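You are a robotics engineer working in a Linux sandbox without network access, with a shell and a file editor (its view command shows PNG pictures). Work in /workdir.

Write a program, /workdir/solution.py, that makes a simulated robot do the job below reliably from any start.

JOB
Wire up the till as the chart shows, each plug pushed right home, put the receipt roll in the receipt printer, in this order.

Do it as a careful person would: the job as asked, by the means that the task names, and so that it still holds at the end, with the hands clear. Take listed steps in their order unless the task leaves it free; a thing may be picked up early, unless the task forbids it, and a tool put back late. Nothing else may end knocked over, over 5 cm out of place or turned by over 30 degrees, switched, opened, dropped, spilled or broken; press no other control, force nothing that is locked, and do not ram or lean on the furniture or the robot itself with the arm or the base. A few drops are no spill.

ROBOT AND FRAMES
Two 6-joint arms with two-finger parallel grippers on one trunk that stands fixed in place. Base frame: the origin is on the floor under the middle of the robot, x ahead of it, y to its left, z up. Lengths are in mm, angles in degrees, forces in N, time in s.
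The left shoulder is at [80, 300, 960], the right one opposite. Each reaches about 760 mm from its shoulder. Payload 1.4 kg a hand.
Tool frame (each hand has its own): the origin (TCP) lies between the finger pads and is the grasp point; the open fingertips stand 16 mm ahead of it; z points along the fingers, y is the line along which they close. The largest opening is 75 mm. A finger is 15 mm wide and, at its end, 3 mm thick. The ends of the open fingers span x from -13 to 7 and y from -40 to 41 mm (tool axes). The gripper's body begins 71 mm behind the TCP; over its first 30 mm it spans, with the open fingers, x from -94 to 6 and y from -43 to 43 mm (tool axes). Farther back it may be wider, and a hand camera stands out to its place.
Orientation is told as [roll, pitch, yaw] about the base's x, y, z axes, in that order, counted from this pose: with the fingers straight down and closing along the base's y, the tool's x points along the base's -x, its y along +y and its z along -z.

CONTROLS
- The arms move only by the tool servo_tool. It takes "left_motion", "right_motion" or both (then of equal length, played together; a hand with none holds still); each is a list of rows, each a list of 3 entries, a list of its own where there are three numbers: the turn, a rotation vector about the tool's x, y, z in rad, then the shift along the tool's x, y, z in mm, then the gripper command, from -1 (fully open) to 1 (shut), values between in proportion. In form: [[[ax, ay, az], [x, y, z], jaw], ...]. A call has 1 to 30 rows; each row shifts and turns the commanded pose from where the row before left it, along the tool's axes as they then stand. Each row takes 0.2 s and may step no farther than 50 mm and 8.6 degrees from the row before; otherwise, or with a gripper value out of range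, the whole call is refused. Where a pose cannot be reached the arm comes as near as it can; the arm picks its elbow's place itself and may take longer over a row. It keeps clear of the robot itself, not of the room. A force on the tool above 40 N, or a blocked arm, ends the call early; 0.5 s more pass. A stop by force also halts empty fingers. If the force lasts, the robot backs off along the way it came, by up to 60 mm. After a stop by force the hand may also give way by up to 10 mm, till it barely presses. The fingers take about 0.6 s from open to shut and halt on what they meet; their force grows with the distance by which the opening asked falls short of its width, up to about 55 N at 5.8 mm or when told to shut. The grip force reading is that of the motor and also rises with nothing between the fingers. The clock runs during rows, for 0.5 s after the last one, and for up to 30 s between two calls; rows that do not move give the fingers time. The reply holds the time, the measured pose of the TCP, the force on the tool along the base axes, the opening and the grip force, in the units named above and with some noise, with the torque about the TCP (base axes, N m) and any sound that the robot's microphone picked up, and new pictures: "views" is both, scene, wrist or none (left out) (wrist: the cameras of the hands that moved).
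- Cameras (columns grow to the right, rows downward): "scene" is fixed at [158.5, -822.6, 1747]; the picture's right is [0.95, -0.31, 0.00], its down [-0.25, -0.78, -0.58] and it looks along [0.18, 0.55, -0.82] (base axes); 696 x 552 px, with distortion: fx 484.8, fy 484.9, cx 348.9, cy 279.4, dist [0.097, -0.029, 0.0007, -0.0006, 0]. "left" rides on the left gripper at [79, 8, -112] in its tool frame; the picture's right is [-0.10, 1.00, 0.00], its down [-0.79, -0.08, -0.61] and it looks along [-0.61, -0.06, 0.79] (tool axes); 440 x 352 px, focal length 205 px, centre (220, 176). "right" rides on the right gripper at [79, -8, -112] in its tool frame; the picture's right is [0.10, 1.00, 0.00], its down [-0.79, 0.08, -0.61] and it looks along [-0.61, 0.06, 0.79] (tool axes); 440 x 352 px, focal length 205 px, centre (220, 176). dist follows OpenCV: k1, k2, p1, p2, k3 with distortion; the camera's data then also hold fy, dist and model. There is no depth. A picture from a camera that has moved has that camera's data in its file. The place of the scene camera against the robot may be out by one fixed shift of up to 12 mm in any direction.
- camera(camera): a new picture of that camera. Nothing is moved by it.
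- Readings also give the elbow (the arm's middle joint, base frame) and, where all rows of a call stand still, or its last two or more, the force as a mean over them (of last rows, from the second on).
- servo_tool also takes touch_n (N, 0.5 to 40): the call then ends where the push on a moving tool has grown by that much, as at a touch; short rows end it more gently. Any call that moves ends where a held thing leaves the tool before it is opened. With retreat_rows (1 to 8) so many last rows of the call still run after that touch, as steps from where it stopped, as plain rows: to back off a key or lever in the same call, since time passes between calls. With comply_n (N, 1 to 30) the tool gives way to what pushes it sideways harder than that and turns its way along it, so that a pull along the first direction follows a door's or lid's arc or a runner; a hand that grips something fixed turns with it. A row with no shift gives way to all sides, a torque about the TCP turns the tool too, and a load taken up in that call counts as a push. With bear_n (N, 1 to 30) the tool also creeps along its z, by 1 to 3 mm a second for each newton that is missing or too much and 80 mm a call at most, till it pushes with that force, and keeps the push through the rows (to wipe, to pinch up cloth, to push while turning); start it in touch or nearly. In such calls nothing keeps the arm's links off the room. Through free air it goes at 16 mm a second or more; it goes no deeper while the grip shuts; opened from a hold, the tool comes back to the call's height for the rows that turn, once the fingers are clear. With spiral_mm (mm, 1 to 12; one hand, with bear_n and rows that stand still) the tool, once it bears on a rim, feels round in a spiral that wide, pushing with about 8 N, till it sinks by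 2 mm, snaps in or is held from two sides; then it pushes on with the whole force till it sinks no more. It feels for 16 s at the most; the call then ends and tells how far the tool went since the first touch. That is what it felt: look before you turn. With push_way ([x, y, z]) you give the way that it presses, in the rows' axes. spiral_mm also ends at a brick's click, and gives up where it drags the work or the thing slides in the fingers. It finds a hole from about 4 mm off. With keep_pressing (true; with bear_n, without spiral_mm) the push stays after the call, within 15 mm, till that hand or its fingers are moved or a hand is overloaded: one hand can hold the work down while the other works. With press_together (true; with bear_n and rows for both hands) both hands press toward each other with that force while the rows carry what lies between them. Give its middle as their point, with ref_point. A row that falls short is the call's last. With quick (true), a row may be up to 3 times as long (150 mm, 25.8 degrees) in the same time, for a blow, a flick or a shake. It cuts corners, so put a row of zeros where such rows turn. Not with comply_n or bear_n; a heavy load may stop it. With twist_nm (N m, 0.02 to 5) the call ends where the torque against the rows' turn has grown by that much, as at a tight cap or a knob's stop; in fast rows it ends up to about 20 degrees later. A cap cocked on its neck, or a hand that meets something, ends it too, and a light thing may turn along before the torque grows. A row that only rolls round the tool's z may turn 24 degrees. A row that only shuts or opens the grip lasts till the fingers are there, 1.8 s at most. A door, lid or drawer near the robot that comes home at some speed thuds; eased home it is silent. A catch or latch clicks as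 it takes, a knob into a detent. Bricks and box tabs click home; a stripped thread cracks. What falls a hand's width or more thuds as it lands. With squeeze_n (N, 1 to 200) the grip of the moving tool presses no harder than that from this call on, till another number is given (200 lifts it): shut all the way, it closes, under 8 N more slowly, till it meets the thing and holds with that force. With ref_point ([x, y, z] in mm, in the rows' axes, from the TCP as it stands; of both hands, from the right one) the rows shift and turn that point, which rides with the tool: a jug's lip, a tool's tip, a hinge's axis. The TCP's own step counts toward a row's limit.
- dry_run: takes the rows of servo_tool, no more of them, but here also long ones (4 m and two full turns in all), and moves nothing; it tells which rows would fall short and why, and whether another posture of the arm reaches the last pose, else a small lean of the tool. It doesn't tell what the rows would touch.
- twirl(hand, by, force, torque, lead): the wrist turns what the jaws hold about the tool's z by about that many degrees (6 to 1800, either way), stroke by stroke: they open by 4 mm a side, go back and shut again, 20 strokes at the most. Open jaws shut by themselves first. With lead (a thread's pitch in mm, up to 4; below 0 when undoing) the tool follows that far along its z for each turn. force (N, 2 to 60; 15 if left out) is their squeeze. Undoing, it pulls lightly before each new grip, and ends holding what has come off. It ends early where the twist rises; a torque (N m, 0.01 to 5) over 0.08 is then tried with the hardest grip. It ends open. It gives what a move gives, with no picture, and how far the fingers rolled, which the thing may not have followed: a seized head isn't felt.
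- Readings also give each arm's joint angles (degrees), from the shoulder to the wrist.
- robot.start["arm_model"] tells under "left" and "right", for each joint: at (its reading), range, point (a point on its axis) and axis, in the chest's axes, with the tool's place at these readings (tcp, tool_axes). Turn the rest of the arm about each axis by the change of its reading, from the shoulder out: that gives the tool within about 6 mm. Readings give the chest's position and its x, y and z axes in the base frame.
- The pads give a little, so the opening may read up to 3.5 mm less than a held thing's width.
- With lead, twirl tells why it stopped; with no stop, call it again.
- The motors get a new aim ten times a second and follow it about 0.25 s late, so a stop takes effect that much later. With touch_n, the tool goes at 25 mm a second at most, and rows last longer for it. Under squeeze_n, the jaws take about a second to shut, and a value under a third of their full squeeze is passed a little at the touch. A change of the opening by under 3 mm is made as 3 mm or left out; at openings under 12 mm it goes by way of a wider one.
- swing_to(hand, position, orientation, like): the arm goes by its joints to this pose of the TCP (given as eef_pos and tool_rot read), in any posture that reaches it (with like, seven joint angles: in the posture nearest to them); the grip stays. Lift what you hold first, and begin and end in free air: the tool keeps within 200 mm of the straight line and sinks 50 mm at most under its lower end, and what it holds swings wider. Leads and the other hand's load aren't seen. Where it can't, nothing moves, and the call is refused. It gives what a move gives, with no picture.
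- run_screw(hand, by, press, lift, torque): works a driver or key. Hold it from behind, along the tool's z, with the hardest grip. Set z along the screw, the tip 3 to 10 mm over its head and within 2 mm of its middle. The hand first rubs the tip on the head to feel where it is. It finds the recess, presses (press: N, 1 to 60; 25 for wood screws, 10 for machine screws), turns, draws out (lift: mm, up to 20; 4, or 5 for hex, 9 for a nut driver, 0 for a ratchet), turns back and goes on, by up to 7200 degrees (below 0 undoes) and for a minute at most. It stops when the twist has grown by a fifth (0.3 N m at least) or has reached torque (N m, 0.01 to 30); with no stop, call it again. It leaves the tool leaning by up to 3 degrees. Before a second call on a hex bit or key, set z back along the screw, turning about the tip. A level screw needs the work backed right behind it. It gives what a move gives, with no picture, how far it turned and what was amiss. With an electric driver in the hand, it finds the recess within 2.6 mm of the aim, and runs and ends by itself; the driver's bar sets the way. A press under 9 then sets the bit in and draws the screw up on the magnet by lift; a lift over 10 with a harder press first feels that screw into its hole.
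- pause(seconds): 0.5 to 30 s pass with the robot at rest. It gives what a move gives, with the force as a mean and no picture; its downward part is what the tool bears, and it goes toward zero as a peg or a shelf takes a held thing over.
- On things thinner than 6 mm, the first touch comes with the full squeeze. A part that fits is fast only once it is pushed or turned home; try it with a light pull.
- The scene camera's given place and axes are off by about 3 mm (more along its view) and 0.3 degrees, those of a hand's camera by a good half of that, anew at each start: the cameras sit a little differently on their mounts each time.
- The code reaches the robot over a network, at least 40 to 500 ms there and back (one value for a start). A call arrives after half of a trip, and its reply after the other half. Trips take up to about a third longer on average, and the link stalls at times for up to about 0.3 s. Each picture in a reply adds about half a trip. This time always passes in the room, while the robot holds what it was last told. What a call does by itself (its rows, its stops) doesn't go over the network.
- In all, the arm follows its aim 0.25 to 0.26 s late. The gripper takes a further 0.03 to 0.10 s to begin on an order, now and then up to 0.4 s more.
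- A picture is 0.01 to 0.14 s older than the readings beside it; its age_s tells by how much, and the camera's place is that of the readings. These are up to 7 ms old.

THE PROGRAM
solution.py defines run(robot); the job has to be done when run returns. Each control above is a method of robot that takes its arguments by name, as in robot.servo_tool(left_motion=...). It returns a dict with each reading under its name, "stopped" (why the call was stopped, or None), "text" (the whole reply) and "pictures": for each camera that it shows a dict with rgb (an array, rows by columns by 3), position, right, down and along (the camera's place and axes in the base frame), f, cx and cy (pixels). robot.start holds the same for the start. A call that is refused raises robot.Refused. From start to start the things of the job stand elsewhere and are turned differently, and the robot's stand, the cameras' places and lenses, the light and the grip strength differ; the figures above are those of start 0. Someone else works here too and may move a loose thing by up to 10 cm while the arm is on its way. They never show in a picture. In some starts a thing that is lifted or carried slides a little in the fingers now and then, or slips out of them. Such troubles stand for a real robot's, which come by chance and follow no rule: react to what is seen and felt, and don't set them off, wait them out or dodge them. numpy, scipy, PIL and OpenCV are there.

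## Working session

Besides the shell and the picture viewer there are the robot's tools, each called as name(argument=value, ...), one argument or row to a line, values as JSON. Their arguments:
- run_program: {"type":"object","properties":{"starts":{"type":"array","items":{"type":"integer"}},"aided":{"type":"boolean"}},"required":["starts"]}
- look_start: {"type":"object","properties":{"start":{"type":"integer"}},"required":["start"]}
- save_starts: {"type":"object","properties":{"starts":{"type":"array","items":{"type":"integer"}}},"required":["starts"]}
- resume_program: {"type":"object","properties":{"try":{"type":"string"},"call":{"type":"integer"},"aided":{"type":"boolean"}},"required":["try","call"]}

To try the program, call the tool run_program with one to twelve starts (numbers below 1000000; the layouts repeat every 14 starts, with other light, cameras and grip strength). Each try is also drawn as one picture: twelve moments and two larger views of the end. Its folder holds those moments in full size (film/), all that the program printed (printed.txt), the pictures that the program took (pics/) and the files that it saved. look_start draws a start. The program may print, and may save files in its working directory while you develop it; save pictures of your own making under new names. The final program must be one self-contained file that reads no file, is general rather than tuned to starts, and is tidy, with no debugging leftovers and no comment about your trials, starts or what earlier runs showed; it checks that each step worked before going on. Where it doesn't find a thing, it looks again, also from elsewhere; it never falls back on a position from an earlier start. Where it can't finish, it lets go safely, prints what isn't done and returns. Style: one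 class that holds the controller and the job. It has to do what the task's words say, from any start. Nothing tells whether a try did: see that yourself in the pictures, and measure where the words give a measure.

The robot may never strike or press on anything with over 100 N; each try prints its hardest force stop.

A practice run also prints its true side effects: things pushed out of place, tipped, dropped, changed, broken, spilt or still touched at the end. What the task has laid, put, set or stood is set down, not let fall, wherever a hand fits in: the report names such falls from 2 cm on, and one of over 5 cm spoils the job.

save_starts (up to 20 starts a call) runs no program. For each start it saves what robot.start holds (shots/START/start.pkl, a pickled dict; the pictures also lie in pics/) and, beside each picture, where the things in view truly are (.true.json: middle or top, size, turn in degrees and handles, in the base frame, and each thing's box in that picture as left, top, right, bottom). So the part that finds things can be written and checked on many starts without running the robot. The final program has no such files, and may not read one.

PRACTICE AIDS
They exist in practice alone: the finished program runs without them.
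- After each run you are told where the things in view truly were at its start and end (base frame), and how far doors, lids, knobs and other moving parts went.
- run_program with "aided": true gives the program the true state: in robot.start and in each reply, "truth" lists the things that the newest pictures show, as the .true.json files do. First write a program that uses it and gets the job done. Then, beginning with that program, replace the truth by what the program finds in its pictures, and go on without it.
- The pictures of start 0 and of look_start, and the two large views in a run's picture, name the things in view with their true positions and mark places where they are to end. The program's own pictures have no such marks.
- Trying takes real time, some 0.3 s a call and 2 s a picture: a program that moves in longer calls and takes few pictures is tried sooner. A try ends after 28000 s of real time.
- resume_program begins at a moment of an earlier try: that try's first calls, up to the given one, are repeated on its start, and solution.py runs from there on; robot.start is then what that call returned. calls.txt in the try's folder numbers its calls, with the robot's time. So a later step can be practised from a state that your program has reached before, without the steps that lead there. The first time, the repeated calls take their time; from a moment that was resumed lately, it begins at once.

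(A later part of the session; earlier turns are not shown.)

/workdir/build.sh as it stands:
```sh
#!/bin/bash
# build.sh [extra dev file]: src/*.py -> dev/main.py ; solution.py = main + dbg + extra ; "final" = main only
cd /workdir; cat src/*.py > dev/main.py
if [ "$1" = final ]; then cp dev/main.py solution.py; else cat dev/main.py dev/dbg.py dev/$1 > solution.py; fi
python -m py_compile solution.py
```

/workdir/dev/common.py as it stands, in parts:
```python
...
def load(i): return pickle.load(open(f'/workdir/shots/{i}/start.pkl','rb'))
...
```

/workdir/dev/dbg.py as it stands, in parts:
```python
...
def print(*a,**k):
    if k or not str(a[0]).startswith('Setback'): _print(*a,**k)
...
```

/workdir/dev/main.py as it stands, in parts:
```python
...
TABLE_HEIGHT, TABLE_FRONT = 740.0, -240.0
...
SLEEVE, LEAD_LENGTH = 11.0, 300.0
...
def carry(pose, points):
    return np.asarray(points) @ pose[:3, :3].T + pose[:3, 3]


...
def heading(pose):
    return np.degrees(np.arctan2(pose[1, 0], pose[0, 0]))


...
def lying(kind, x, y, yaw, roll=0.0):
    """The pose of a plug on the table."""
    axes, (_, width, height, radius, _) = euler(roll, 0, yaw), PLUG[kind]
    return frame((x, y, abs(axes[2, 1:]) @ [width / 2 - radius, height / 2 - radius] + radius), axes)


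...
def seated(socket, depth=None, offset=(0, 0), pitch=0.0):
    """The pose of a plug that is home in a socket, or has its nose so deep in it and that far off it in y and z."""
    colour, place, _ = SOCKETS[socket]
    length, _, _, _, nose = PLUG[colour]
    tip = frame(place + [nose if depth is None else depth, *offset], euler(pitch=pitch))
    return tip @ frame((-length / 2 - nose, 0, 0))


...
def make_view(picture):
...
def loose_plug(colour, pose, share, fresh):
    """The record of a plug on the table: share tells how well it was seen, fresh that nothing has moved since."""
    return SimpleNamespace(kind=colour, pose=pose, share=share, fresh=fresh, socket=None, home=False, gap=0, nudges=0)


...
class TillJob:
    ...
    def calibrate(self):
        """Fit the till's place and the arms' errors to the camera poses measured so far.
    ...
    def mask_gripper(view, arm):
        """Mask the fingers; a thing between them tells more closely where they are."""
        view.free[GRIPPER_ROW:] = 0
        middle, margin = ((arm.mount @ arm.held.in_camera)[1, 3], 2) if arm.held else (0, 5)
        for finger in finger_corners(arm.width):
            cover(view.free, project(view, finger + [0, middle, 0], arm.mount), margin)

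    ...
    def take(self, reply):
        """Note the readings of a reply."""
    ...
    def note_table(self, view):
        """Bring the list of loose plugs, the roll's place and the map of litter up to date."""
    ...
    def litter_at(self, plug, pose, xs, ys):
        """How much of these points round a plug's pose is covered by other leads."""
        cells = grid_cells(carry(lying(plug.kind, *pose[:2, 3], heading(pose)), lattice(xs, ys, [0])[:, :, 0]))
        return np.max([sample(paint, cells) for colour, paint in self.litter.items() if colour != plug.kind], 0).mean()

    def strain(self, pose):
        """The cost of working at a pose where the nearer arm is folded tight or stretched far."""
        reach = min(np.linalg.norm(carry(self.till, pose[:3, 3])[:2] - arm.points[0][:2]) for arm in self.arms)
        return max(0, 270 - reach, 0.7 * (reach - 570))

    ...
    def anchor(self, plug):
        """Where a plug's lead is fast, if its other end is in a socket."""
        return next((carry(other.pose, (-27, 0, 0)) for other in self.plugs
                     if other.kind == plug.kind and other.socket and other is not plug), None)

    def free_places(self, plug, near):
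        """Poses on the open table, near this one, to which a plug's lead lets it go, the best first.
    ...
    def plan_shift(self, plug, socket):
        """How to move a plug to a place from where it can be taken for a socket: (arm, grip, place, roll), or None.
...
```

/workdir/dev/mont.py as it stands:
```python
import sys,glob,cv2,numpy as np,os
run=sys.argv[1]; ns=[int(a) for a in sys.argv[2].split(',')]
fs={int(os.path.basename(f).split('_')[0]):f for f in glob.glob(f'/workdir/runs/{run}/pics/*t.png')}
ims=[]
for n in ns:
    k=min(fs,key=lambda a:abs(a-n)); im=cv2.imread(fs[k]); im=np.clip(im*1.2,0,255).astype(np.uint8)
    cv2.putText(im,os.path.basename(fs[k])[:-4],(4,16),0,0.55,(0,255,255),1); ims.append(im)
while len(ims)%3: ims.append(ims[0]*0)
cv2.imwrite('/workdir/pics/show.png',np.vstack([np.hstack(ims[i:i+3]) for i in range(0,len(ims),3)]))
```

run_program(
  starts=[343,344,485,346,347,348,349,350,351,352,353,354],
)

```text
start 343: the program ran to its end; ended at 951 s after 344 calls; force stops 0; side effects: none; picture: runs/069_start343/film.png
truly, at the start (base frame, mm): white lead middle [333.0, 107.0, 743.0]; white plug middle [322.0, -65.0, 746.0], turned -180.0 degrees; white plug middle [382.0, 268.0, 746.0], turned -26.0 degrees; yellow lead middle [372.0, 9.0, 743.0]; yellow plug middle [368.0, -165.0, 747.0], turned -180.0 degrees; yellow plug middle [397.0, 180.0, 747.0], turned -15.0 degrees; red lead middle [444.0, -424.0, 743.0]; red plug middle [428.0, -249.0, 747.0], turned 6.0 degrees; red plug middle [462.0, -598.0, 747.0], turned -174.0 degrees; green lead middle [303.0, -464.0, 743.0]; green plug middle [288.0, -291.0, 745.0], turned 5.0 degrees; green plug middle [318.0, -637.0, 745.0], turned -175.0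 degrees; blue lead middle [330.0, -391.0, 743.0]; blue plug middle [301.0, -220.0, 745.0], turned 10.0 degrees; blue plug middle [358.0, -562.0, 745.0], turned -170.0 degrees; receipt roll middle [450.0, 225.0, 769.0], turned 0.0 degrees
truly, at the end (base frame, mm): white lead middle [412.0, 18.0, 796.0]; white plug middle [479.0, -100.0, 843.0], turned -90.0 degrees; white plug middle [479.0, 135.0, 770.0], turned -90.0 degrees; yellow lead middle [398.0, -55.0, 792.0]; yellow plug middle [481.0, -150.0, 843.0], turned -90.0 degrees; yellow plug middle [481.0, 30.0, 780.0], turned -90.0 degrees; red lead middle [388.0, -220.0, 792.0]; red plug middle [481.0, -200.0, 843.0], turned -90.0 degrees; red plug middle [481.0, -260.0, 780.0], turned -90.0 degrees; green lead middle [400.0, -313.0, 785.0]; green plug middle [478.0, -250.0, 843.0], turned -90.0 degrees; green plug middle [479.0, -405.0, 780.0], turned -90.0 degrees; blue lead middle [413.0, -399.0, 788.0]; blue plug middle [478.0, -300.0, 843.0], turned -90.0 degrees; blue plug middle [478.0, -515.0, 780.0], turned -90.0 degrees; receipt roll middle [551.0, 32.0, 804.0], turned 0.0 degrees
The till is wired up and the roll is in the printer.

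start 344: the program ran to its end; ended at 1100 s after 404 calls; force stops 0; side effects: none; picture: runs/069_start344/film.png
truly, at the start (base frame, mm): white lead middle [306.0, 188.0, 743.0]; white plug middle [312.0, 15.0, 746.0], turned -178.0 degrees; white plug middle [301.0, 362.0, 746.0], turned 2.0 degrees; yellow lead middle [376.0, 136.0, 743.0]; yellow plug middle [365.0, -39.0, 747.0], turned 176.0 degrees; yellow plug middle [388.0, 311.0, 747.0], turned -4.0 degrees; red lead middle [458.0, -291.0, 743.0]; red plug middle [450.0, -116.0, 747.0], turned 3.0 degrees; red plug middle [467.0, -466.0, 747.0], turned -177.0 degrees; green lead middle [309.0, -271.0, 743.0]; green plug middle [299.0, -97.0, 745.0], turned 3.0 degrees; green plug middle [319.0, -444.0, 745.0], turned -177.0 degrees; blue lead middle [372.0, -287.0, 743.0]; blue plug middle [360.0, -114.0, 745.0], turned 4.0 degrees; blue plug middle [383.0, -460.0, 745.0], turned -176.0 degrees; receipt roll middle [450.0, 325.0, 769.0], turned 0.0 degrees
truly, at the end (base frame, mm): white lead middle [413.0, 118.0, 795.0]; white plug middle [479.0, 0.0, 843.0], turned -90.0 degrees; white plug middle [479.0, 235.0, 769.0], turned -90.0 degrees; yellow lead middle [397.0, 45.0, 794.0]; yellow plug middle [481.0, -50.0, 843.0], turned -90.0 degrees; yellow plug middle [481.0, 130.0, 780.0], turned -90.0 degrees; red lead middle [387.0, -121.0, 793.0]; red plug middle [481.0, -100.0, 843.0], turned -90.0 degrees; red plug middle [481.0, -160.0, 780.0], turned -90.0 degrees; green lead middle [398.0, -217.0, 787.0]; green plug middle [479.0, -150.0, 843.0], turned -90.0 degrees; green plug middle [478.0, -305.0, 780.0], turned -90.0 degrees; blue lead middle [412.0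, -299.0, 788.0]; blue plug middle [479.0, -200.0, 843.0], turned -90.0 degrees; blue plug middle [479.0, -415.0, 780.0], turned -90.0 degrees; receipt roll middle [550.0, 130.0, 804.0], turned -1.0 degrees
Setback: the fingers missed a yellow plug.
Setback: the roll slipped out of the fingers.
Setback: the roll is not where it was.
Setback: the roll is not where it was.
The till is wired up and the roll is in the printer.

start 485: the program ran to its end; ended at 1277 s after 440 calls; force stops 1, the hardest at 40 N; side effects: none; picture: runs/069_start485/film.png
truly, at the start (base frame, mm): white lead middle [303.0, 418.0, 744.0]; white plug middle [393.0, 269.0, 746.0], turned -146.0 degrees; white plug middle [222.0, 572.0, 746.0], turned 30.0 degrees; yellow lead middle [284.0, 453.0, 743.0]; yellow plug middle [433.0, 362.0, 747.0], turned -122.0 degrees; yellow plug middle [136.0, 546.0, 747.0], turned 55.0 degrees; red lead middle [571.0, 170.0, 743.0]; red plug middle [447.0, 295.0, 747.0], turned 45.0 degrees; red plug middle [694.0, 46.0, 747.0], turned -135.0 degrees; green lead middle [472.0, 138.0, 743.0]; green plug middle [339.0, 250.0, 745.0], turned 50.0 degrees; green plug middle [605.0, 27.0, 745.0], turned -130.0 degrees; blue lead middle [573.0, 72.0, 743.0]; blue plug middle [471.0, 214.0, 745.0], turned 34.0 degrees; blue plug middle [664.0, -74.0, 745.0], turned -146.0 degrees; receipt roll middle [159.0, 619.0, 769.0], turned 45.0 degrees
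truly, at the end (base frame, mm): white lead middle [282.0, 446.0, 789.0]; white plug middle [243.0, 575.0, 770.0], turned -44.0 degrees; white plug middle [409.0, 409.0, 843.0], turned -46.0 degrees; yellow lead middle [317.0, 384.0, 799.0]; yellow plug middle [446.0, 375.0, 843.0], turned -45.0 degrees; yellow plug middle [318.0, 503.0, 780.0], turned -45.0 degrees; red lead middle [431.0, 257.0, 794.0]; red plug middle [481.0, 340.0, 843.0], turned -45.0 degrees; red plug middle [524.0, 297.0, 780.0], turned -45.0 degrees; green lead middle [501.0, 193.0, 805.0]; green plug middle [624.0, 194.0, 780.0], turned -47.0 degrees; green plug middle [515.0, 303.0, 843.0], turned -45.0 degrees; blue lead middle [570.0, 148.0, 792.0]; blue plug middle [702.0, 116.0, 780.0], turned -45.0 degrees; blue plug middle [550.0, 268.0, 843.0], turned -45.0 degrees; receipt roll middle [369.0, 552.0, 804.0], turned -135.0 degrees
Setback: a red plug lies on another face than it seemed to.
Setback: the roll is not where it was.
The till is wired up and the roll is in the printer.

start 346: the program ran to its end; ended at 947 s after 348 calls; force stops 0; side effects: none; picture: runs/069_start346/film.png
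truly, at the start (base frame, mm): white lead middle [354.0, 120.0, 743.0]; white plug middle [343.0, -53.0, 746.0], turned 177.0 degrees; white plug middle [364.0, 293.0, 746.0], turned -3.0 degrees; yellow lead middle [448.0, 162.0, 743.0]; yellow plug middle [486.0, -9.0, 747.0], turned -168.0 degrees; yellow plug middle [411.0, 333.0, 747.0], turned 12.0 degrees; red lead middle [515.0, -411.0, 743.0]; red plug middle [487.0, -238.0, 747.0], turned 9.0 degrees; red plug middle [544.0, -584.0, 747.0], turned -171.0 degrees; green lead middle [355.0, -384.0, 743.0]; green plug middle [369.0, -211.0, 745.0], turned -5.0 degrees; blue lead middle [448.0, -309.0, 743.0]; blue plug middle [486.0, -140.0, 745.0], turned -12.0 degrees; blue plug middle [411.0, -478.0, 745.0], turned 168.0 degrees; receipt roll middle [500.0, 275.0, 769.0], turned 0.0 degrees; receipt printer top [600.0, 80.0, 780.0], turned -90.0 degrees
truly, at the end (base frame, mm): white lead middle [462.0, 68.0, 797.0]; white plug middle [529.0, -50.0, 843.0], turned -90.0 degrees; white plug middle [529.0, 185.0, 770.0], turned -89.0 degrees; yellow lead middle [448.0, -6.0, 791.0]; yellow plug middle [530.0, -100.0, 843.0], turned -90.0 degrees; yellow plug middle [531.0, 80.0, 780.0], turned -90.0 degrees; red lead middle [438.0, -172.0, 793.0]; red plug middle [530.0, -210.0, 780.0], turned -90.0 degrees; red plug middle [531.0, -150.0, 843.0], turned -90.0 degrees; green lead middle [448.0, -267.0, 787.0]; green plug middle [529.0, -200.0, 843.0], turned -90.0 degrees; green plug middle [529.0, -355.0, 780.0], turned -90.0 degrees; blue lead middle [464.0, -348.0, 788.0]; blue plug middle [528.0, -250.0, 843.0], turned -90.0 degrees; blue plug middle [529.0, -465.0, 780.0], turned -90.0 degrees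; receipt roll middle [604.0, 81.0, 804.0], turned 0.0 degrees
The till is wired up and the roll is in the printer.

start 347: the program ran to its end; ended at 1024 s after 383 calls; force stops 0; side effects: none; picture: runs/069_start347/film.png
truly, at the start (base frame, mm): white lead middle [312.0, 176.0, 743.0]; white plug middle [298.0, 2.0, 746.0], turned 175.0 degrees; white plug middle [326.0, 349.0, 746.0], turned -5.0 degrees; yellow lead middle [388.0, 175.0, 743.0]; yellow plug middle [407.0, 0.0, 747.0], turned -174.0 degrees; yellow plug middle [369.0, 349.0, 747.0], turned 6.0 degrees; red lead middle [438.0, -216.0, 743.0]; red plug middle [454.0, -41.0, 747.0], turned -5.0 degrees; red plug middle [422.0, -391.0, 747.0], turned 175.0 degrees; green lead middle [300.0, -246.0, 743.0]; green plug middle [307.0, -73.0, 745.0], turned -2.0 degrees; blue lead middle [485.0, -363.0, 743.0]; blue plug middle [451.0, -194.0, 745.0], turned 11.0 degrees; blue plug middle [516.0, -535.0, 745.0], turned -169.0 degrees; receipt roll middle [450.0, 375.0, 769.0], turned 0.0 degrees; receipt printer top [550.0, 180.0, 780.0], turned -90.0 degrees
truly, at the end (base frame, mm): white lead middle [413.0, 168.0, 795.0]; white plug middle [479.0, 50.0, 843.0], turned -90.0 degrees; white plug middle [479.0, 285.0, 770.0], turned -90.0 degrees; yellow lead middle [397.0, 96.0, 796.0]; yellow plug middle [481.0, 0.0, 843.0], turned -90.0 degrees; yellow plug middle [481.0, 180.0, 780.0], turned -90.0 degrees; red lead middle [387.0, -75.0, 790.0]; red plug middle [481.0, -50.0, 843.0], turned -90.0 degrees; red plug middle [480.0, -110.0, 780.0], turned -90.0 degrees; green lead middle [397.0, -166.0, 787.0]; green plug middle [478.0, -100.0, 843.0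], turned -90.0 degrees; green plug middle [479.0, -255.0, 780.0], turned -90.0 degrees; blue lead middle [408.0, -255.0, 802.0]; blue plug middle [479.0, -150.0, 843.0], turned -90.0 degrees; blue plug middle [479.0, -365.0, 780.0], turned -90.0 degrees; receipt roll middle [552.0, 179.0, 804.0], turned 0.0 degrees
Setback: a red plug lies on another face than it seemed to.
The till is wired up and the roll is in the printer.

start 348: the program ran to its end; ended at 894 s after 339 calls; force stops 0; side effects: none; picture: runs/069_start348/film.png
truly, at the start (base frame, mm): white lead middle [329.0, 200.0, 743.0]; white plug middle [340.0, 26.0, 746.0], turned -176.0 degrees; white plug middle [318.0, 373.0, 746.0], turned 4.0 degrees; yellow lead middle [440.0, 90.0, 743.0]; yellow plug middle [465.0, -84.0, 747.0], turned -172.0 degrees; yellow plug middle [416.0, 264.0, 747.0], turned 8.0 degrees; red lead middle [378.0, -210.0, 744.0]; red plug middle [402.0, -35.0, 747.0], turned -6.0 degrees; red plug middle [356.0, -385.0, 747.0], turned 176.0 degrees; green lead middle [432.0, -371.0, 744.0]; green plug middle [467.0, -200.0, 745.0], turned -2.0 degrees; green plug middle [375.0, -535.0, 745.0], turned 164.0 degrees; blue lead middle [406.0, -269.0, 743.0]; blue plug middle [365.0, -108.0, 745.0], turned 2.0 degrees; blue plug middle [448.0, -428.0, 745.0], turned -178.0 degrees; receipt roll middle [450.0, 375.0, 769.0], turned 0.0 degrees
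truly, at the end (base frame, mm): white lead middle [413.0, 168.0, 796.0]; white plug middle [479.0, 50.0, 843.0], turned -90.0 degrees; white plug middle [479.0, 285.0, 770.0], turned -90.0 degrees; yellow lead middle [397.0, 96.0, 795.0]; yellow plug middle [480.0, 0.0, 843.0], turned -90.0 degrees; yellow plug middle [481.0, 180.0, 780.0], turned -90.0 degrees; red lead middle [387.0, -70.0, 792.0]; red plug middle [481.0, -50.0, 843.0], turned -90.0 degrees; red plug middle [481.0, -110.0, 780.0], turned -90.0 degrees; green lead middle [397.0, -167.0, 787.0]; green plug middle [479.0, -100.0, 843.0], turned -90.0 degrees; green plug middle [479.0, -255.0, 780.0], turned -90.0 degrees; blue lead middle [413.0, -248.0, 789.0]; blue plug middle [478.0, -150.0, 843.0], turned -90.0 degrees; blue plug middle [479.0, -365.0, 780.0], turned -90.0 degrees; receipt roll middle [549.0, 180.0, 804.0], turned 0.0 degrees
The till is wired up and the roll is in the printer.

start 349: the program ran to its end; ended at 1036 s after 359 calls; force stops 0; side effects: none; picture: runs/069_start349/film.png
truly, at the start (base frame, mm): white lead middle [317.0, 158.0, 743.0]; white plug middle [302.0, -15.0, 746.0], turned 175.0 degrees; white plug middle [332.0, 331.0, 746.0], turned -5.0 degrees; yellow lead middle [469.0, -22.0, 743.0]; yellow plug middle [468.0, -197.0, 747.0], turned 180.0 degrees; yellow plug middle [470.0, 154.0, 747.0], turned 0.0 degrees; red lead middle [463.0, -409.0, 743.0]; red plug middle [432.0, -237.0, 747.0], turned 10.0 degrees; red plug middle [494.0, -582.0, 747.0], turned -170.0 degrees; green lead middle [329.0, -297.0, 743.0]; green plug middle [313.0, -124.0, 745.0], turned 5.0 degrees; green plug middle [344.0, -469.0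, 745.0], turned -175.0 degrees; blue lead middle [368.0, -380.0, 743.0]; blue plug middle [368.0, -207.0, 745.0], turned 0.0 degrees; blue plug middle [368.0, -553.0, 745.0], turned 180.0 degrees; receipt roll middle [450.0, 275.0, 769.0], turned 0.0 degrees
truly, at the end (base frame, mm): white lead middle [413.0, 68.0, 796.0]; white plug middle [479.0, -50.0, 843.0], turned -90.0 degrees; white plug middle [479.0, 185.0, 770.0], turned -89.0 degrees; yellow lead middle [398.0, -6.0, 792.0]; yellow plug middle [480.0, 80.0, 780.0], turned -90.0 degrees; yellow plug middle [481.0, -100.0, 843.0], turned -90.0 degrees; red lead middle [389.0, -173.0, 792.0]; red plug middle [481.0, -210.0, 780.0], turned -90.0 degrees; red plug middle [481.0, -150.0, 843.0], turned -90.0 degrees; green lead middle [397.0, -267.0, 788.0]; green plug middle [478.0, -200.0, 843.0], turned -90.0 degrees; green plug middle [479.0, -355.0, 780.0], turned -90.0 degrees; blue lead middle [413.0, -347.0, 788.0]; blue plug middle [479.0, -250.0, 843.0], turned -90.0 degrees; blue plug middle [478.0, -464.0, 780.0], turned -91.0 degrees; receipt roll middle [547.0, 79.0, 804.0], turned 0.0 degrees
The till is wired up and the roll is in the printer.

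start 350: the program ran to its end; ended at 960 s after 360 calls; force stops 0; side effects: none; picture: runs/069_start350/film.png
truly, at the start (base frame, mm): white lead middle [470.0, 142.0, 744.0]; white plug middle [459.0, -31.0, 746.0], turned 177.0 degrees; white plug middle [472.0, 316.0, 747.0], turned 1.0 degrees; yellow lead middle [490.0, 69.0, 745.0]; yellow plug middle [512.0, -102.0, 747.0], turned -178.0 degrees; yellow plug middle [442.0, 237.0, 748.0], turned 21.0 degrees; red lead middle [463.0, -346.0, 743.0]; red plug middle [449.0, -171.0, 747.0], turned 4.0 degrees; red plug middle [476.0, -521.0, 747.0], turned -176.0 degrees; green lead middle [369.0, -476.0, 743.0]; green plug middle [369.0, -302.0, 745.0], turned 0.0 degrees; green plug middle [369.0, -649.0, 745.0], turned 180.0 degrees; blue lead middle [521.0, -382.0, 743.0]; blue plug middle [521.0, -208.0, 745.0], turned 0.0 degrees; blue plug middle [521.0, -555.0, 745.0], turned 180.0 degrees; receipt roll middle [500.0, 225.0, 769.0], turned 0.0 degrees
truly, at the end (base frame, mm): white lead middle [462.0, 18.0, 798.0]; white plug middle [528.0, -100.0, 843.0], turned -90.0 degrees; white plug middle [529.0, 135.0, 770.0], turned -90.0 degrees; yellow lead middle [447.0, -54.0, 797.0]; yellow plug middle [530.0, 30.0, 780.0], turned -90.0 degrees; yellow plug middle [531.0, -150.0, 843.0], turned -90.0 degrees; red lead middle [437.0, -221.0, 792.0]; red plug middle [531.0, -200.0, 843.0], turned -90.0 degrees; red plug middle [531.0, -260.0, 780.0], turned -90.0 degrees; green lead middle [450.0, -313.0, 785.0]; green plug middle [528.0, -250.0, 843.0], turned -90.0 degrees; blue lead middle [464.0, -397.0, 788.0]; blue plug middle [529.0, -300.0, 843.0], turned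 -90.0 degrees; blue plug middle [528.0, -515.0, 780.0], turned -91.0 degrees; receipt roll middle [602.0, 33.0, 804.0], turned -2.0 degrees; receipt printer top [600.0, 30.0, 780.0], turned -90.0 degrees
The till is wired up and the roll is in the printer.

start 351: the program ran to its end; ended at 2932 s after 1025 calls; force stops 0; side effects: till lead white a on the floor; till lead white b on the floor; picture: runs/069_start351/film.png
truly, at the start (base frame, mm): white lead middle [345.0, 136.0, 743.0]; white plug middle [312.0, -35.0, 746.0], turned 169.0 degrees; white plug middle [377.0, 306.0, 746.0], turned -11.0 degrees; yellow lead middle [419.0, 135.0, 744.0]; yellow plug middle [408.0, -43.0, 747.0], turned 173.0 degrees; yellow plug middle [450.0, 305.0, 747.0], turned -7.0 degrees; red lead middle [416.0, -395.0, 743.0]; red plug middle [417.0, -226.0, 747.0], turned -11.0 degrees; red plug middle [426.0, -567.0, 747.0], turned 177.0 degrees; green lead middle [305.0, -370.0, 743.0]; green plug middle [303.0, -197.0, 745.0], turned 1.0 degrees; green plug middle [307.0, -544.0, 745.0], turned -179.0 degrees; blue lead middle [450.0, -496.0, 745.0]; blue plug middle [438.0, -330.0, 746.0], turned -8.0 degrees; blue plug middle [454.0, -661.0, 745.0], turned 167.0 degrees; receipt roll middle [450.0, 225.0, 769.0], turned 0.0 degrees
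truly, at the end (base frame, mm): white lead middle [171.0, 239.0, 8.0]; white plug middle [253.0, 315.0, 9.0], turned 103.0 degrees; white plug middle [196.0, 279.0, 6.0], turned -175.0 degrees; yellow lead middle [397.0, -53.0, 796.0]; yellow plug middle [480.0, 30.0, 780.0], turned -90.0 degrees; yellow plug middle [481.0, -150.0, 843.0], turned -90.0 degrees; red lead middle [387.0, -222.0, 791.0]; red plug middle [481.0, -200.0, 843.0], turned -90.0 degrees; red plug middle [480.0, -260.0, 780.0], turned -90.0 degrees; green lead middle [398.0, -315.0, 786.0]; green plug middle [478.0, -250.0, 843.0], turned -90.0 degrees; green plug middle [478.0, -405.0, 780.0], turned -90.0 degrees; blue lead middle [413.0, -398.0, 788.0]; blue plug middle [478.0, -300.0, 843.0], turned -90.0 degrees; blue plug middle [479.0, -515.0, 780.0], turned -90.0 degrees; receipt roll middle [450.0, 225.0, 769.0], turned 0.0 degrees
Setback: a yellow plug lies on another face than it seemed to.
Setback: a yellow plug lies on another face than it seemed to.
Setback: a yellow plug lies on another face than it seemed to.
Setback: no white plug is within reach.
Setback: no white plug is within reach.
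Setback: no white plug is within reach.
Setback: no white plug is within reach.
Setback: no white plug is within reach.
Setback: no white plug is within reach.
Setback: no white plug is within reach.
Setback: no white plug is within reach.
Setback: no white plug is within reach.
Setback: no white plug is within reach.
Setback: no white plug is within reach.
Setback: no white plug is within reach.
Setback: no white plug is within reach.
Setback: no white plug is within reach.
Setback: no white plug is within reach.
Setback: no white plug is within reach.
Setback: no white plug is within reach.
Setback: no white plug is within reach.
Setback: no white plug is within reach.
Setback: no white plug is within reach.
Setback: no white plug is within reach.
Setback: no white plug is within reach.
Setback: no white plug is within reach.
Setback: no white plug is within reach.
Setback: no white plug is within reach.
Setback: no white plug is within reach.
Setback: no white plug is within reach.
Setback: no white plug is within reach.
Not done: the till POWER socket lacks its plug; the power supply socket lacks its plug; the roll is not in the printer.

start 352: the program ran to its end; ended at 936 s after 341 calls; force stops 0; side effects: none; picture: runs/069_start352/film.png
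truly, at the start (base frame, mm): white lead middle [327.0, 206.0, 743.0]; white plug middle [347.0, 33.0, 746.0], turned -173.0 degrees; white plug middle [307.0, 378.0, 746.0], turned 7.0 degrees; yellow lead middle [419.0, 111.0, 743.0]; yellow plug middle [445.0, -62.0, 747.0], turned -171.0 degrees; yellow plug middle [393.0, 285.0, 747.0], turned 8.0 degrees; red lead middle [469.0, -342.0, 743.0]; red plug middle [459.0, -167.0, 747.0], turned 3.0 degrees; red plug middle [479.0, -517.0, 747.0], turned -177.0 degrees; green lead middle [313.0, -277.0, 743.0]; green plug middle [310.0, -103.0, 745.0], turned 1.0 degrees; green plug middle [316.0, -450.0, 745.0], turned -179.0 degrees; blue lead middle [415.0, -340.0, 743.0]; blue plug middle [393.0, -168.0, 745.0], turned 7.0 degrees; blue plug middle [437.0, -512.0, 745.0], turned -173.0 degrees; receipt roll middle [450.0, 325.0, 769.0], turned 0.0 degrees
truly, at the end (base frame, mm): white lead middle [412.0, 118.0, 797.0]; white plug middle [479.0, 0.0, 843.0], turned -90.0 degrees; white plug middle [479.0, 235.0, 770.0], turned -90.0 degrees; yellow lead middle [397.0, 45.0, 795.0]; yellow plug middle [481.0, -50.0, 843.0], turned -90.0 degrees; yellow plug middle [481.0, 130.0, 780.0], turned -90.0 degrees; red lead middle [388.0, -122.0, 793.0]; red plug middle [480.0, -160.0, 780.0], turned -90.0 degrees; red plug middle [481.0, -100.0, 843.0], turned -90.0 degrees; green lead middle [396.0, -220.0, 789.0]; green plug middle [478.0, -150.0, 843.0], turned -90.0 degrees; green plug middle [478.0, -305.0, 780.0], turned -90.0 degrees; blue lead middle [412.0, -298.0, 788.0]; blue plug middle [479.0, -200.0, 843.0], turned -90.0 degrees; blue plug middle [479.0, -415.0, 780.0], turned -90.0 degrees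; receipt roll middle [551.0, 130.0, 804.0], turned 0.0 degrees
The till is wired up and the roll is in the printer.

start 353: the program ran to its end; ended at 1074 s after 360 calls; force stops 0; side effects: none; picture: runs/069_start353/film.png
truly, at the start (base frame, mm): white lead middle [395.0, 59.0, 743.0]; white plug middle [404.0, -112.0, 746.0], turned 177.0 degrees; white plug middle [395.0, 229.0, 747.0], turned -9.0 degrees; yellow lead middle [382.0, 196.0, 743.0]; yellow plug middle [390.0, 20.0, 748.0], turned -179.0 degrees; yellow plug middle [357.0, 371.0, 747.0], turned 10.0 degrees; red lead middle [443.0, -370.0, 743.0]; red plug middle [447.0, -195.0, 747.0], turned -1.0 degrees; red plug middle [439.0, -546.0, 747.0], turned 179.0 degrees; green lead middle [310.0, -366.0, 743.0]; green plug middle [325.0, -194.0, 745.0], turned -5.0 degrees; green plug middle [294.0, -539.0, 745.0], turned 175.0 degrees; blue lead middle [350.0, -282.0, 743.0]; blue plug middle [320.0, -110.0, 745.0], turned 5.0 degrees; blue plug middle [350.0, -455.0, 745.0], turned -175.0 degrees; receipt roll middle [450.0, 325.0, 769.0], turned 0.0 degrees
truly, at the end (base frame, mm): white lead middle [414.0, 113.0, 803.0]; white plug middle [479.0, 0.0, 843.0], turned 169.0 degrees; white plug middle [479.0, 235.0, 770.0], turned 90.0 degrees; yellow lead middle [405.0, 47.0, 779.0]; yellow plug middle [480.0, -50.0, 842.0], turned -91.0 degrees; yellow plug middle [481.0, 130.0, 780.0], turned -90.0 degrees; red lead middle [388.0, -124.0, 789.0]; red plug middle [481.0, -100.0, 843.0], turned -90.0 degrees; red plug middle [480.0, -160.0, 780.0], turned -90.0 degrees; green lead middle [398.0, -215.0, 787.0]; green plug middle [478.0, -150.0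, 843.0], turned -90.0 degrees; green plug middle [478.0, -305.0, 780.0], turned -90.0 degrees; blue lead middle [407.0, -302.0, 793.0]; blue plug middle [479.0, -200.0, 843.0], turned -90.0 degrees; blue plug middle [479.0, -415.0, 780.0], turned -90.0 degrees; receipt roll middle [553.0, 129.0, 804.0], turned 0.0 degrees
Setback: a white plug has moved.
Setback: a red plug has moved.
The till is wired up and the roll is in the printer.

start 354: the program ran to its end; ended at 992 s after 356 calls; force stops 0; side effects: none; picture: runs/069_start354/film.png
truly, at the start (base frame, mm): white lead middle [378.0, 143.0, 743.0]; white plug middle [376.0, -31.0, 746.0], turned 179.0 degrees; white plug middle [380.0, 317.0, 746.0], turned -1.0 degrees; yellow lead middle [530.0, 190.0, 743.0]; yellow plug middle [511.0, 13.0, 747.0], turned 178.0 degrees; yellow plug middle [523.0, 363.0, 747.0], turned -2.0 degrees; red lead middle [495.0, -411.0, 743.0]; red plug middle [512.0, -237.0, 747.0], turned -6.0 degrees; red plug middle [478.0, -586.0, 747.0], turned 174.0 degrees; green lead middle [358.0, -284.0, 743.0]; green plug middle [352.0, -110.0, 745.0], turned 2.0 degrees; green plug middle [364.0, -457.0, 745.0], turned -178.0 degrees; blue lead middle [435.0, -314.0, 743.0]; blue plug middle [440.0, -140.0, 745.0], turned -2.0 degrees; blue plug middle [430.0, -487.0, 745.0], turned 178.0 degrees; receipt roll middle [500.0, 275.0, 769.0], turned 0.0 degrees
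truly, at the end (base frame, mm): white lead middle [462.0, 68.0, 797.0]; white plug middle [529.0, -50.0, 843.0], turned -90.0 degrees; white plug middle [529.0, 185.0, 770.0], turned -89.0 degrees; yellow lead middle [445.0, -22.0, 797.0]; yellow plug middle [531.0, -100.0, 843.0], turned -90.0 degrees; yellow plug middle [531.0, 80.0, 780.0], turned -90.0 degrees; red lead middle [438.0, -171.0, 793.0]; red plug middle [531.0, -210.0, 780.0], turned -90.0 degrees; red plug middle [531.0, -150.0, 843.0], turned -90.0 degrees; green lead middle [448.0, -265.0, 787.0]; green plug middle [529.0, -200.0, 843.0], turned -90.0 degrees; green plug middle [529.0, -355.0, 780.0], turned -90.0 degrees; blue lead middle [463.0, -348.0, 789.0]; blue plug middle [529.0, -250.0, 843.0], turned -90.0 degrees; blue plug middle [529.0, -465.0, 780.0], turned -90.0 degrees; receipt roll middle [600.0, 82.0, 804.0], turned 0.0 degrees
Setback: a yellow plug has moved.
Setback: a yellow plug has moved.
Setback: a yellow plug has moved.
Setback: a yellow plug has moved.
The till is wired up and the roll is in the printer.
```

```bash
cd /workdir; ls runs/069_start351/pics | grep png | head -90 | tr '\n' ' '; python - <<'E'
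import glob,json,os,numpy as np
fs=sorted(glob.glob('/workdir/runs/069_start351/pics/*t.json'),key=lambda f:int(os.path.basename(f).split('_')[0]))[:80]
top=[os.path.basename(f).split('_')[0] for f in fs if json.load(open(f))['position'][2]>980]
print(); print(','.join(top))
E
```

```text
000_left.png 000_right.png 000_scene.png 003_left.png 005_left.png 008_left.png 013_right.png 015_right.png 018_right.png 023_left.png 027_right.png 030_right.png 035_left.png 039_left.png 055_left.png 058_left.png 060_left.png 072_right.png 075_right.png 078_right.png 090_right.png 093_right.png 1000_right.png 1008_right.png 1010_right.png 1013_right.png 1024_right.png 1026_right.png 1030_right.png 1039_right.png 1041_right.png 1044_right.png 1054_right.png 1056_right.png 1059_right.png 105_right.png 1066_right.png 1069_right.png 1071_right.png 1081_right.png 1083_right.png 1085_right.png 1087_right.png 1089_right.png 108_right.png 1091_right.png 1093_right.png 1095_right.png 111_right.png 121_right.png 124_right.png 135_right.png 138_right.png 141_right.png 151_right.png 154_right.png 165_right.png 170_right.png 185_right.png 188_right.png 190_right.png 199_right.png 201_right.png 204_right.png 212_right.png 214_right.png 216_right.png 226_left.png 228_left.png 231_left.png 233_left.png 235_left.png 238_right.png 240_right.png 243_right.png 245_right.png 247_right.png 249_right.png 252_left.png 254_left.png 256_left.png 259_left.png 262_right.png 264_right.png 266_right.png 268_right.png 270_right.png 273_right.png 276_left.png 278_left.png 
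000,000,023,027,030,072,105,135,199,226,228,231,233,235,238,240,243,245,247,252,254,256,259,262,264,266,268,270,273,276,278,280,282,285,288,290,292,294,296,299,301,303,306,309,311,313
```

```bash
cd /workdir && python dev/mont.py 069_start351 23,55,72,90,105,108,121,135,138,151,185,199
```

```text
(no output)
```

View /workdir/pics/show.png

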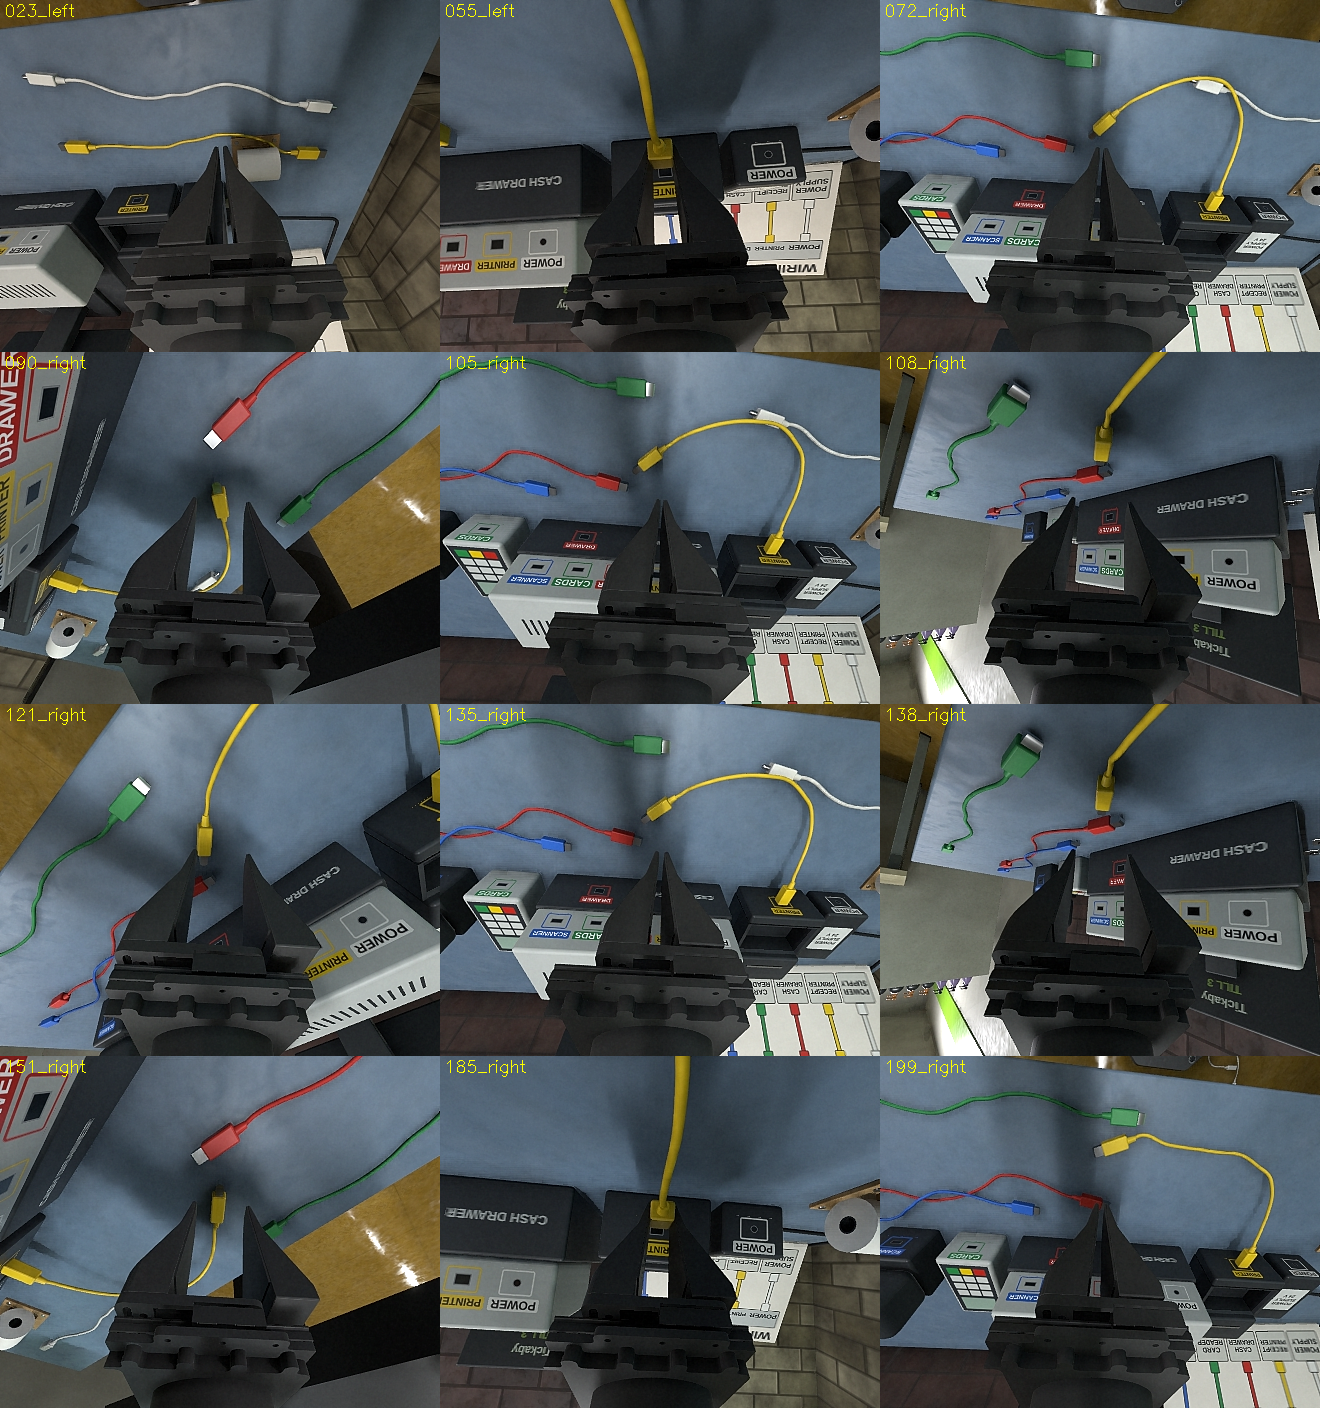

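```bash
cd /workdir && ls runs/069_start351/pics | grep 't.png' | sort -n | awk -F_ '$1>0 && $1<205' | wc -l; sed -n 100,150p runs/069_start351/calls.txt | awk '{printf "%s:%s(%.1f) ", $1,$2,$2-p; p=$2}'; cat > solution.py <<'E'
def run(robot):
    s=robot.start
    print({k:v for k,v in s.items() if k in('right_eef_pos','right_tool_rot','right_width','time')})
E
```

```text
37
100:327.3(327.3) 101:330.1(2.8) 102:332.4(2.3) 103:336.5(4.1) 104:337.6(1.1) 105:343.0(5.4) 106:344.2(1.2) 107:346.9(2.7) 108:350.2(3.3) 109:351.3(1.1) 110:354.7(3.4) 111:358.7(4.0) 112:360.9(2.2) 113:364.0(3.1) 114:366.7(2.7) 115:385.8(19.1) 116:388.4(2.6) 117:389.5(1.1) 118:392.2(2.7) 119:395.3(3.1) 120:396.6(1.3) 121:399.9(3.3) 122:403.9(4.0) 123:406.1(2.2) 124:410.6(4.5) 125:412.7(2.1) 126:415.4(2.7) 127:418.1(2.7) 128:420.5(2.4) 129:426.4(5.9) 130:427.5(1.1) 131:430.5(3.0) 132:433.6(3.1) 133:436.7(3.1) 134:437.8(1.1) 135:441.2(3.4) 136:444.9(3.7) 137:447.1(2.2) 138:449.6(2.5) 139:452.2(2.6) 140:455.2(3.0) 141:458.5(3.3) 142:466.0(7.5) 143:469.3(3.3) 144:476.1(6.8) 145:480.5(4.4) 146:484.6(4.1) 147:485.8(1.2) 148:489.3(3.5) 149:492.4(3.1) 150:493.5(1.1) 
```

resume_program(
  try="069_start351",
  call=141,
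)

```text
start 351: the program ran to its end; ended at 459 s after 0 calls; force stops 0; side effects: till lead yellow a is still touched; picture: runs/070_start351/film.png
truly, at the start (base frame, mm): white lead middle [345.0, 136.0, 743.0]; white plug middle [312.0, -35.0, 746.0], turned 169.0 degrees; white plug middle [377.0, 306.0, 746.0], turned -11.0 degrees; yellow lead middle [419.0, 135.0, 744.0]; yellow plug middle [408.0, -43.0, 747.0], turned 173.0 degrees; yellow plug middle [450.0, 305.0, 747.0], turned -7.0 degrees; red lead middle [416.0, -395.0, 743.0]; red plug middle [417.0, -226.0, 747.0], turned -11.0 degrees; red plug middle [426.0, -567.0, 747.0], turned 177.0 degrees; green lead middle [305.0, -370.0, 743.0]; green plug middle [303.0, -197.0, 745.0], turned 1.0 degrees; green plug middle [307.0, -544.0, 745.0], turned -179.0 degrees; blue lead middle [450.0, -496.0, 745.0]; blue plug middle [438.0, -330.0, 746.0], turned -8.0 degrees; blue plug middle [454.0, -661.0, 745.0], turned 167.0 degrees; receipt roll middle [450.0, 225.0, 769.0], turned 0.0 degrees
truly, at the end (base frame, mm): white lead middle [327.0, 136.0, 743.0]; white plug middle [254.0, -21.0, 746.0], turned 151.0 degrees; white plug middle [377.0, 304.0, 746.0], turned -11.0 degrees; yellow lead middle [354.0, -53.0, 754.0]; yellow plug middle [446.0, 24.0, 764.0], turned -89.0 degrees; yellow plug middle [438.0, -155.0, 748.0], turned -78.0 degrees; red lead middle [416.0, -395.0, 743.0]; red plug middle [426.0, -567.0, 747.0], turned 177.0 degrees; green lead middle [305.0, -370.0, 743.0]; green plug middle [303.0, -197.0, 745.0], turned 1.0 degrees; green plug middle [307.0, -544.0, 745.0], turned -179.0 degrees; blue lead middle [450.0, -496.0, 745.0];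 blue plug middle [454.0, -661.0, 745.0], turned 167.0 degrees; receipt roll middle [450.0, 225.0, 769.0], turned 0.0 degrees; receipt printer top [550.0, 30.0, 780.0], turned -90.0 degrees; wiring chart middle [832.0, 182.0, 873.0], turned -84.0 degrees
{'time': 458.5, 'right_eef_pos': [441.6, 24.1, 772.1], 'right_tool_rot': [-4.6, -39.1, 4.6], 'right_width': 15.0}
```

```bash
cd /workdir && ./build.sh final && cat > dev/o_free.py <<'E'
import sys,pickle,glob,os,json; sys.path.insert(0,'/workdir/dev')
from main import *
import main
np.set_printoptions(precision=1,suppress=True,linewidth=200)
L=pickle.load(open('/workdir/runs/063_start323/log.pkl','rb'))
class R: start=L[0][2]; Refused=Exception
j=TillJob(R)
V=[(k,r) for n,k,r in L if n=='view' and k['n']<=55]
j.rough=j.till=V[0][0]['till']; A={a.name:a for a in j.arms}
for k,r in V:
    a=A[k['arm']]; a.travel=k['travel']+100
    if k['fix']: j.fixes.append(SimpleNamespace(arm=a,joints=k['joints'],travel=k['travel'],pose=k['fix'][0],noise=k['fix'][1],marks=k['marks']))
for _ in range(4): j.calibrate()
for k,r in V:
    if k['n'] in (16,19,21):
        a=A[k['arm']]; a.width=k['width']; v=make_view(r['pictures'][a.name]); v.pose=k['pose']; v.table=k['table']; j.mask_gripper(v,a); j.note_table(v)
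j.take(V[-1][1])
for a in j.arms: a.ready=True; a.aim=a.rest=a.joints
j.arms[0].parked=True
j.plugs=[p for p in j.plugs if p.kind!='yellow']
p=loose_plug('yellow',seated('receipt printer'),1,False); p.socket='receipt printer'; p.home=True; j.plugs.append(p)
q=loose_plug('yellow',lying('yellow',-100,-28,-38,90),1,True); j.plugs.append(q)
p3=lambda T:'(%.0f %.0f / %.0f)'%(*T[:2,3],heading(T))
print([(p.kind,p3(p.pose)) for p in j.plugs])
an=j.anchor(q)
if __name__=='__main__':
  for b in (0,1,2,3):
    j.boldness=b
    P=j.free_places(q,q.pose)
    if b<2:
      for pl in P[:8]:
        way=carry(pl,(-27,0,0))-an
        print('  ',p3(pl),'bend %.0f'%(LEAD_LENGTH-way@pl[:3,0]),'len %.0f'%np.linalg.norm(way),'lit %.1f'%(150*j.litter_at(q,pl,np.r_[-24:31:6],np.r_[-24:25:4])),'strain %.0f'%j.strain(pl),'edge %.0f'%(max(0, TABLE_FRONT + 25 - carry(pl, (-110, 0, 0))[0]) / 2))
    r=j.plan_shift(q,'till PRINTER'); print(b,r and (r[0].name,r[1],p3(r[2]),r[3]))
E
cd dev && OMP_NUM_THREADS=1 timeout 200 python o_free.py; cd ..; grep -h -B3 -A6 "SHIFT (.*) -\?\(35\|145\)" runs/06[8]*/dbg.txt runs/05[478]*/dbg.txt | grep -E "SHIFT|WORK|SETBACK" | cut -c1-110 | head -5
```

```text
[('red', '(-68 -467 / -92)'), ('red', '(-77 -127 / 78)'), ('green', '(-192 -96 / 91)'), ('green', '(-187 -445 / -89)'), ('blue', '(-41 -562 / -103)'), ('white', '(-182 68 / -100)'), ('blue', '(-56 -233 / 83)'), ('white', '(-116 407 / 79)'), ('yellow', '(-16 130 / 0)'), ('yellow', '(-100 -28 / -38)')]
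   (-125 -148 / -98) bend 40 len 265 lit 0.0 strain 0 edge 0
   (-150 -148 / -98) bend 37 len 274 lit 0.0 strain 0 edge 0
   (-125 -118 / -98) bend 70 len 237 lit 0.0 strain 0 edge 0
   (-150 -118 / -98) bend 67 len 246 lit 0.0 strain 0 edge 0
   (-150 -148 / -128) bend 42 len 274 lit 0.0 strain 0 edge 0
   (-125 -88 / -98) bend 100 len 209 lit 0.0 strain 0 edge 0
   (-150 -88 / -98) bend 96 len 220 lit 0.0 strain 0 edge 0
   (-150 -118 / -128) bend 66 len 246 lit 0.0 strain 0 edge 0
0 None
   (-125 -148 / -98) bend 40 len 265 lit 0.0 strain 0 edge 0
   (-150 -148 / -98) bend 37 len 274 lit 0.0 strain 0 edge 0
   (-125 -118 / -98) bend 70 len 237 lit 0.0 strain 0 edge 0
   (-150 -118 / -98) bend 67 len 246 lit 0.0 strain 0 edge 0
   (-150 -148 / -128) bend 42 len 274 lit 0.0 strain 0 edge 0
   (-125 -88 / -98) bend 100 len 209 lit 0.0 strain 0 edge 0
   (-150 -88 / -98) bend 96 len 220 lit 0.0 strain 0 edge 0
   (-150 -118 / -128) bend 66 len 246 lit 0.0 strain 0 edge 0
1 None
2 None
3 None
  62 SETBACK till PRINTER : a yellow plug lies on another face than it seemed to [2.3, 12.9]
  64 SHIFT (-70 -165 7 / -79) 145.00
  64 WORK till PRINTER : r yellow (-92 -165 8 / -49)R90 (t0 l0 k180 r22 s0 u0)
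  69 SETBACK till PRINTER : a yellow plug is not where it was [2.3, 3.8]
  69 WORK till PRINTER : l yellow (-100 -145 7 / -77) (t43 l0 k0 r12 s-3 u0)
```

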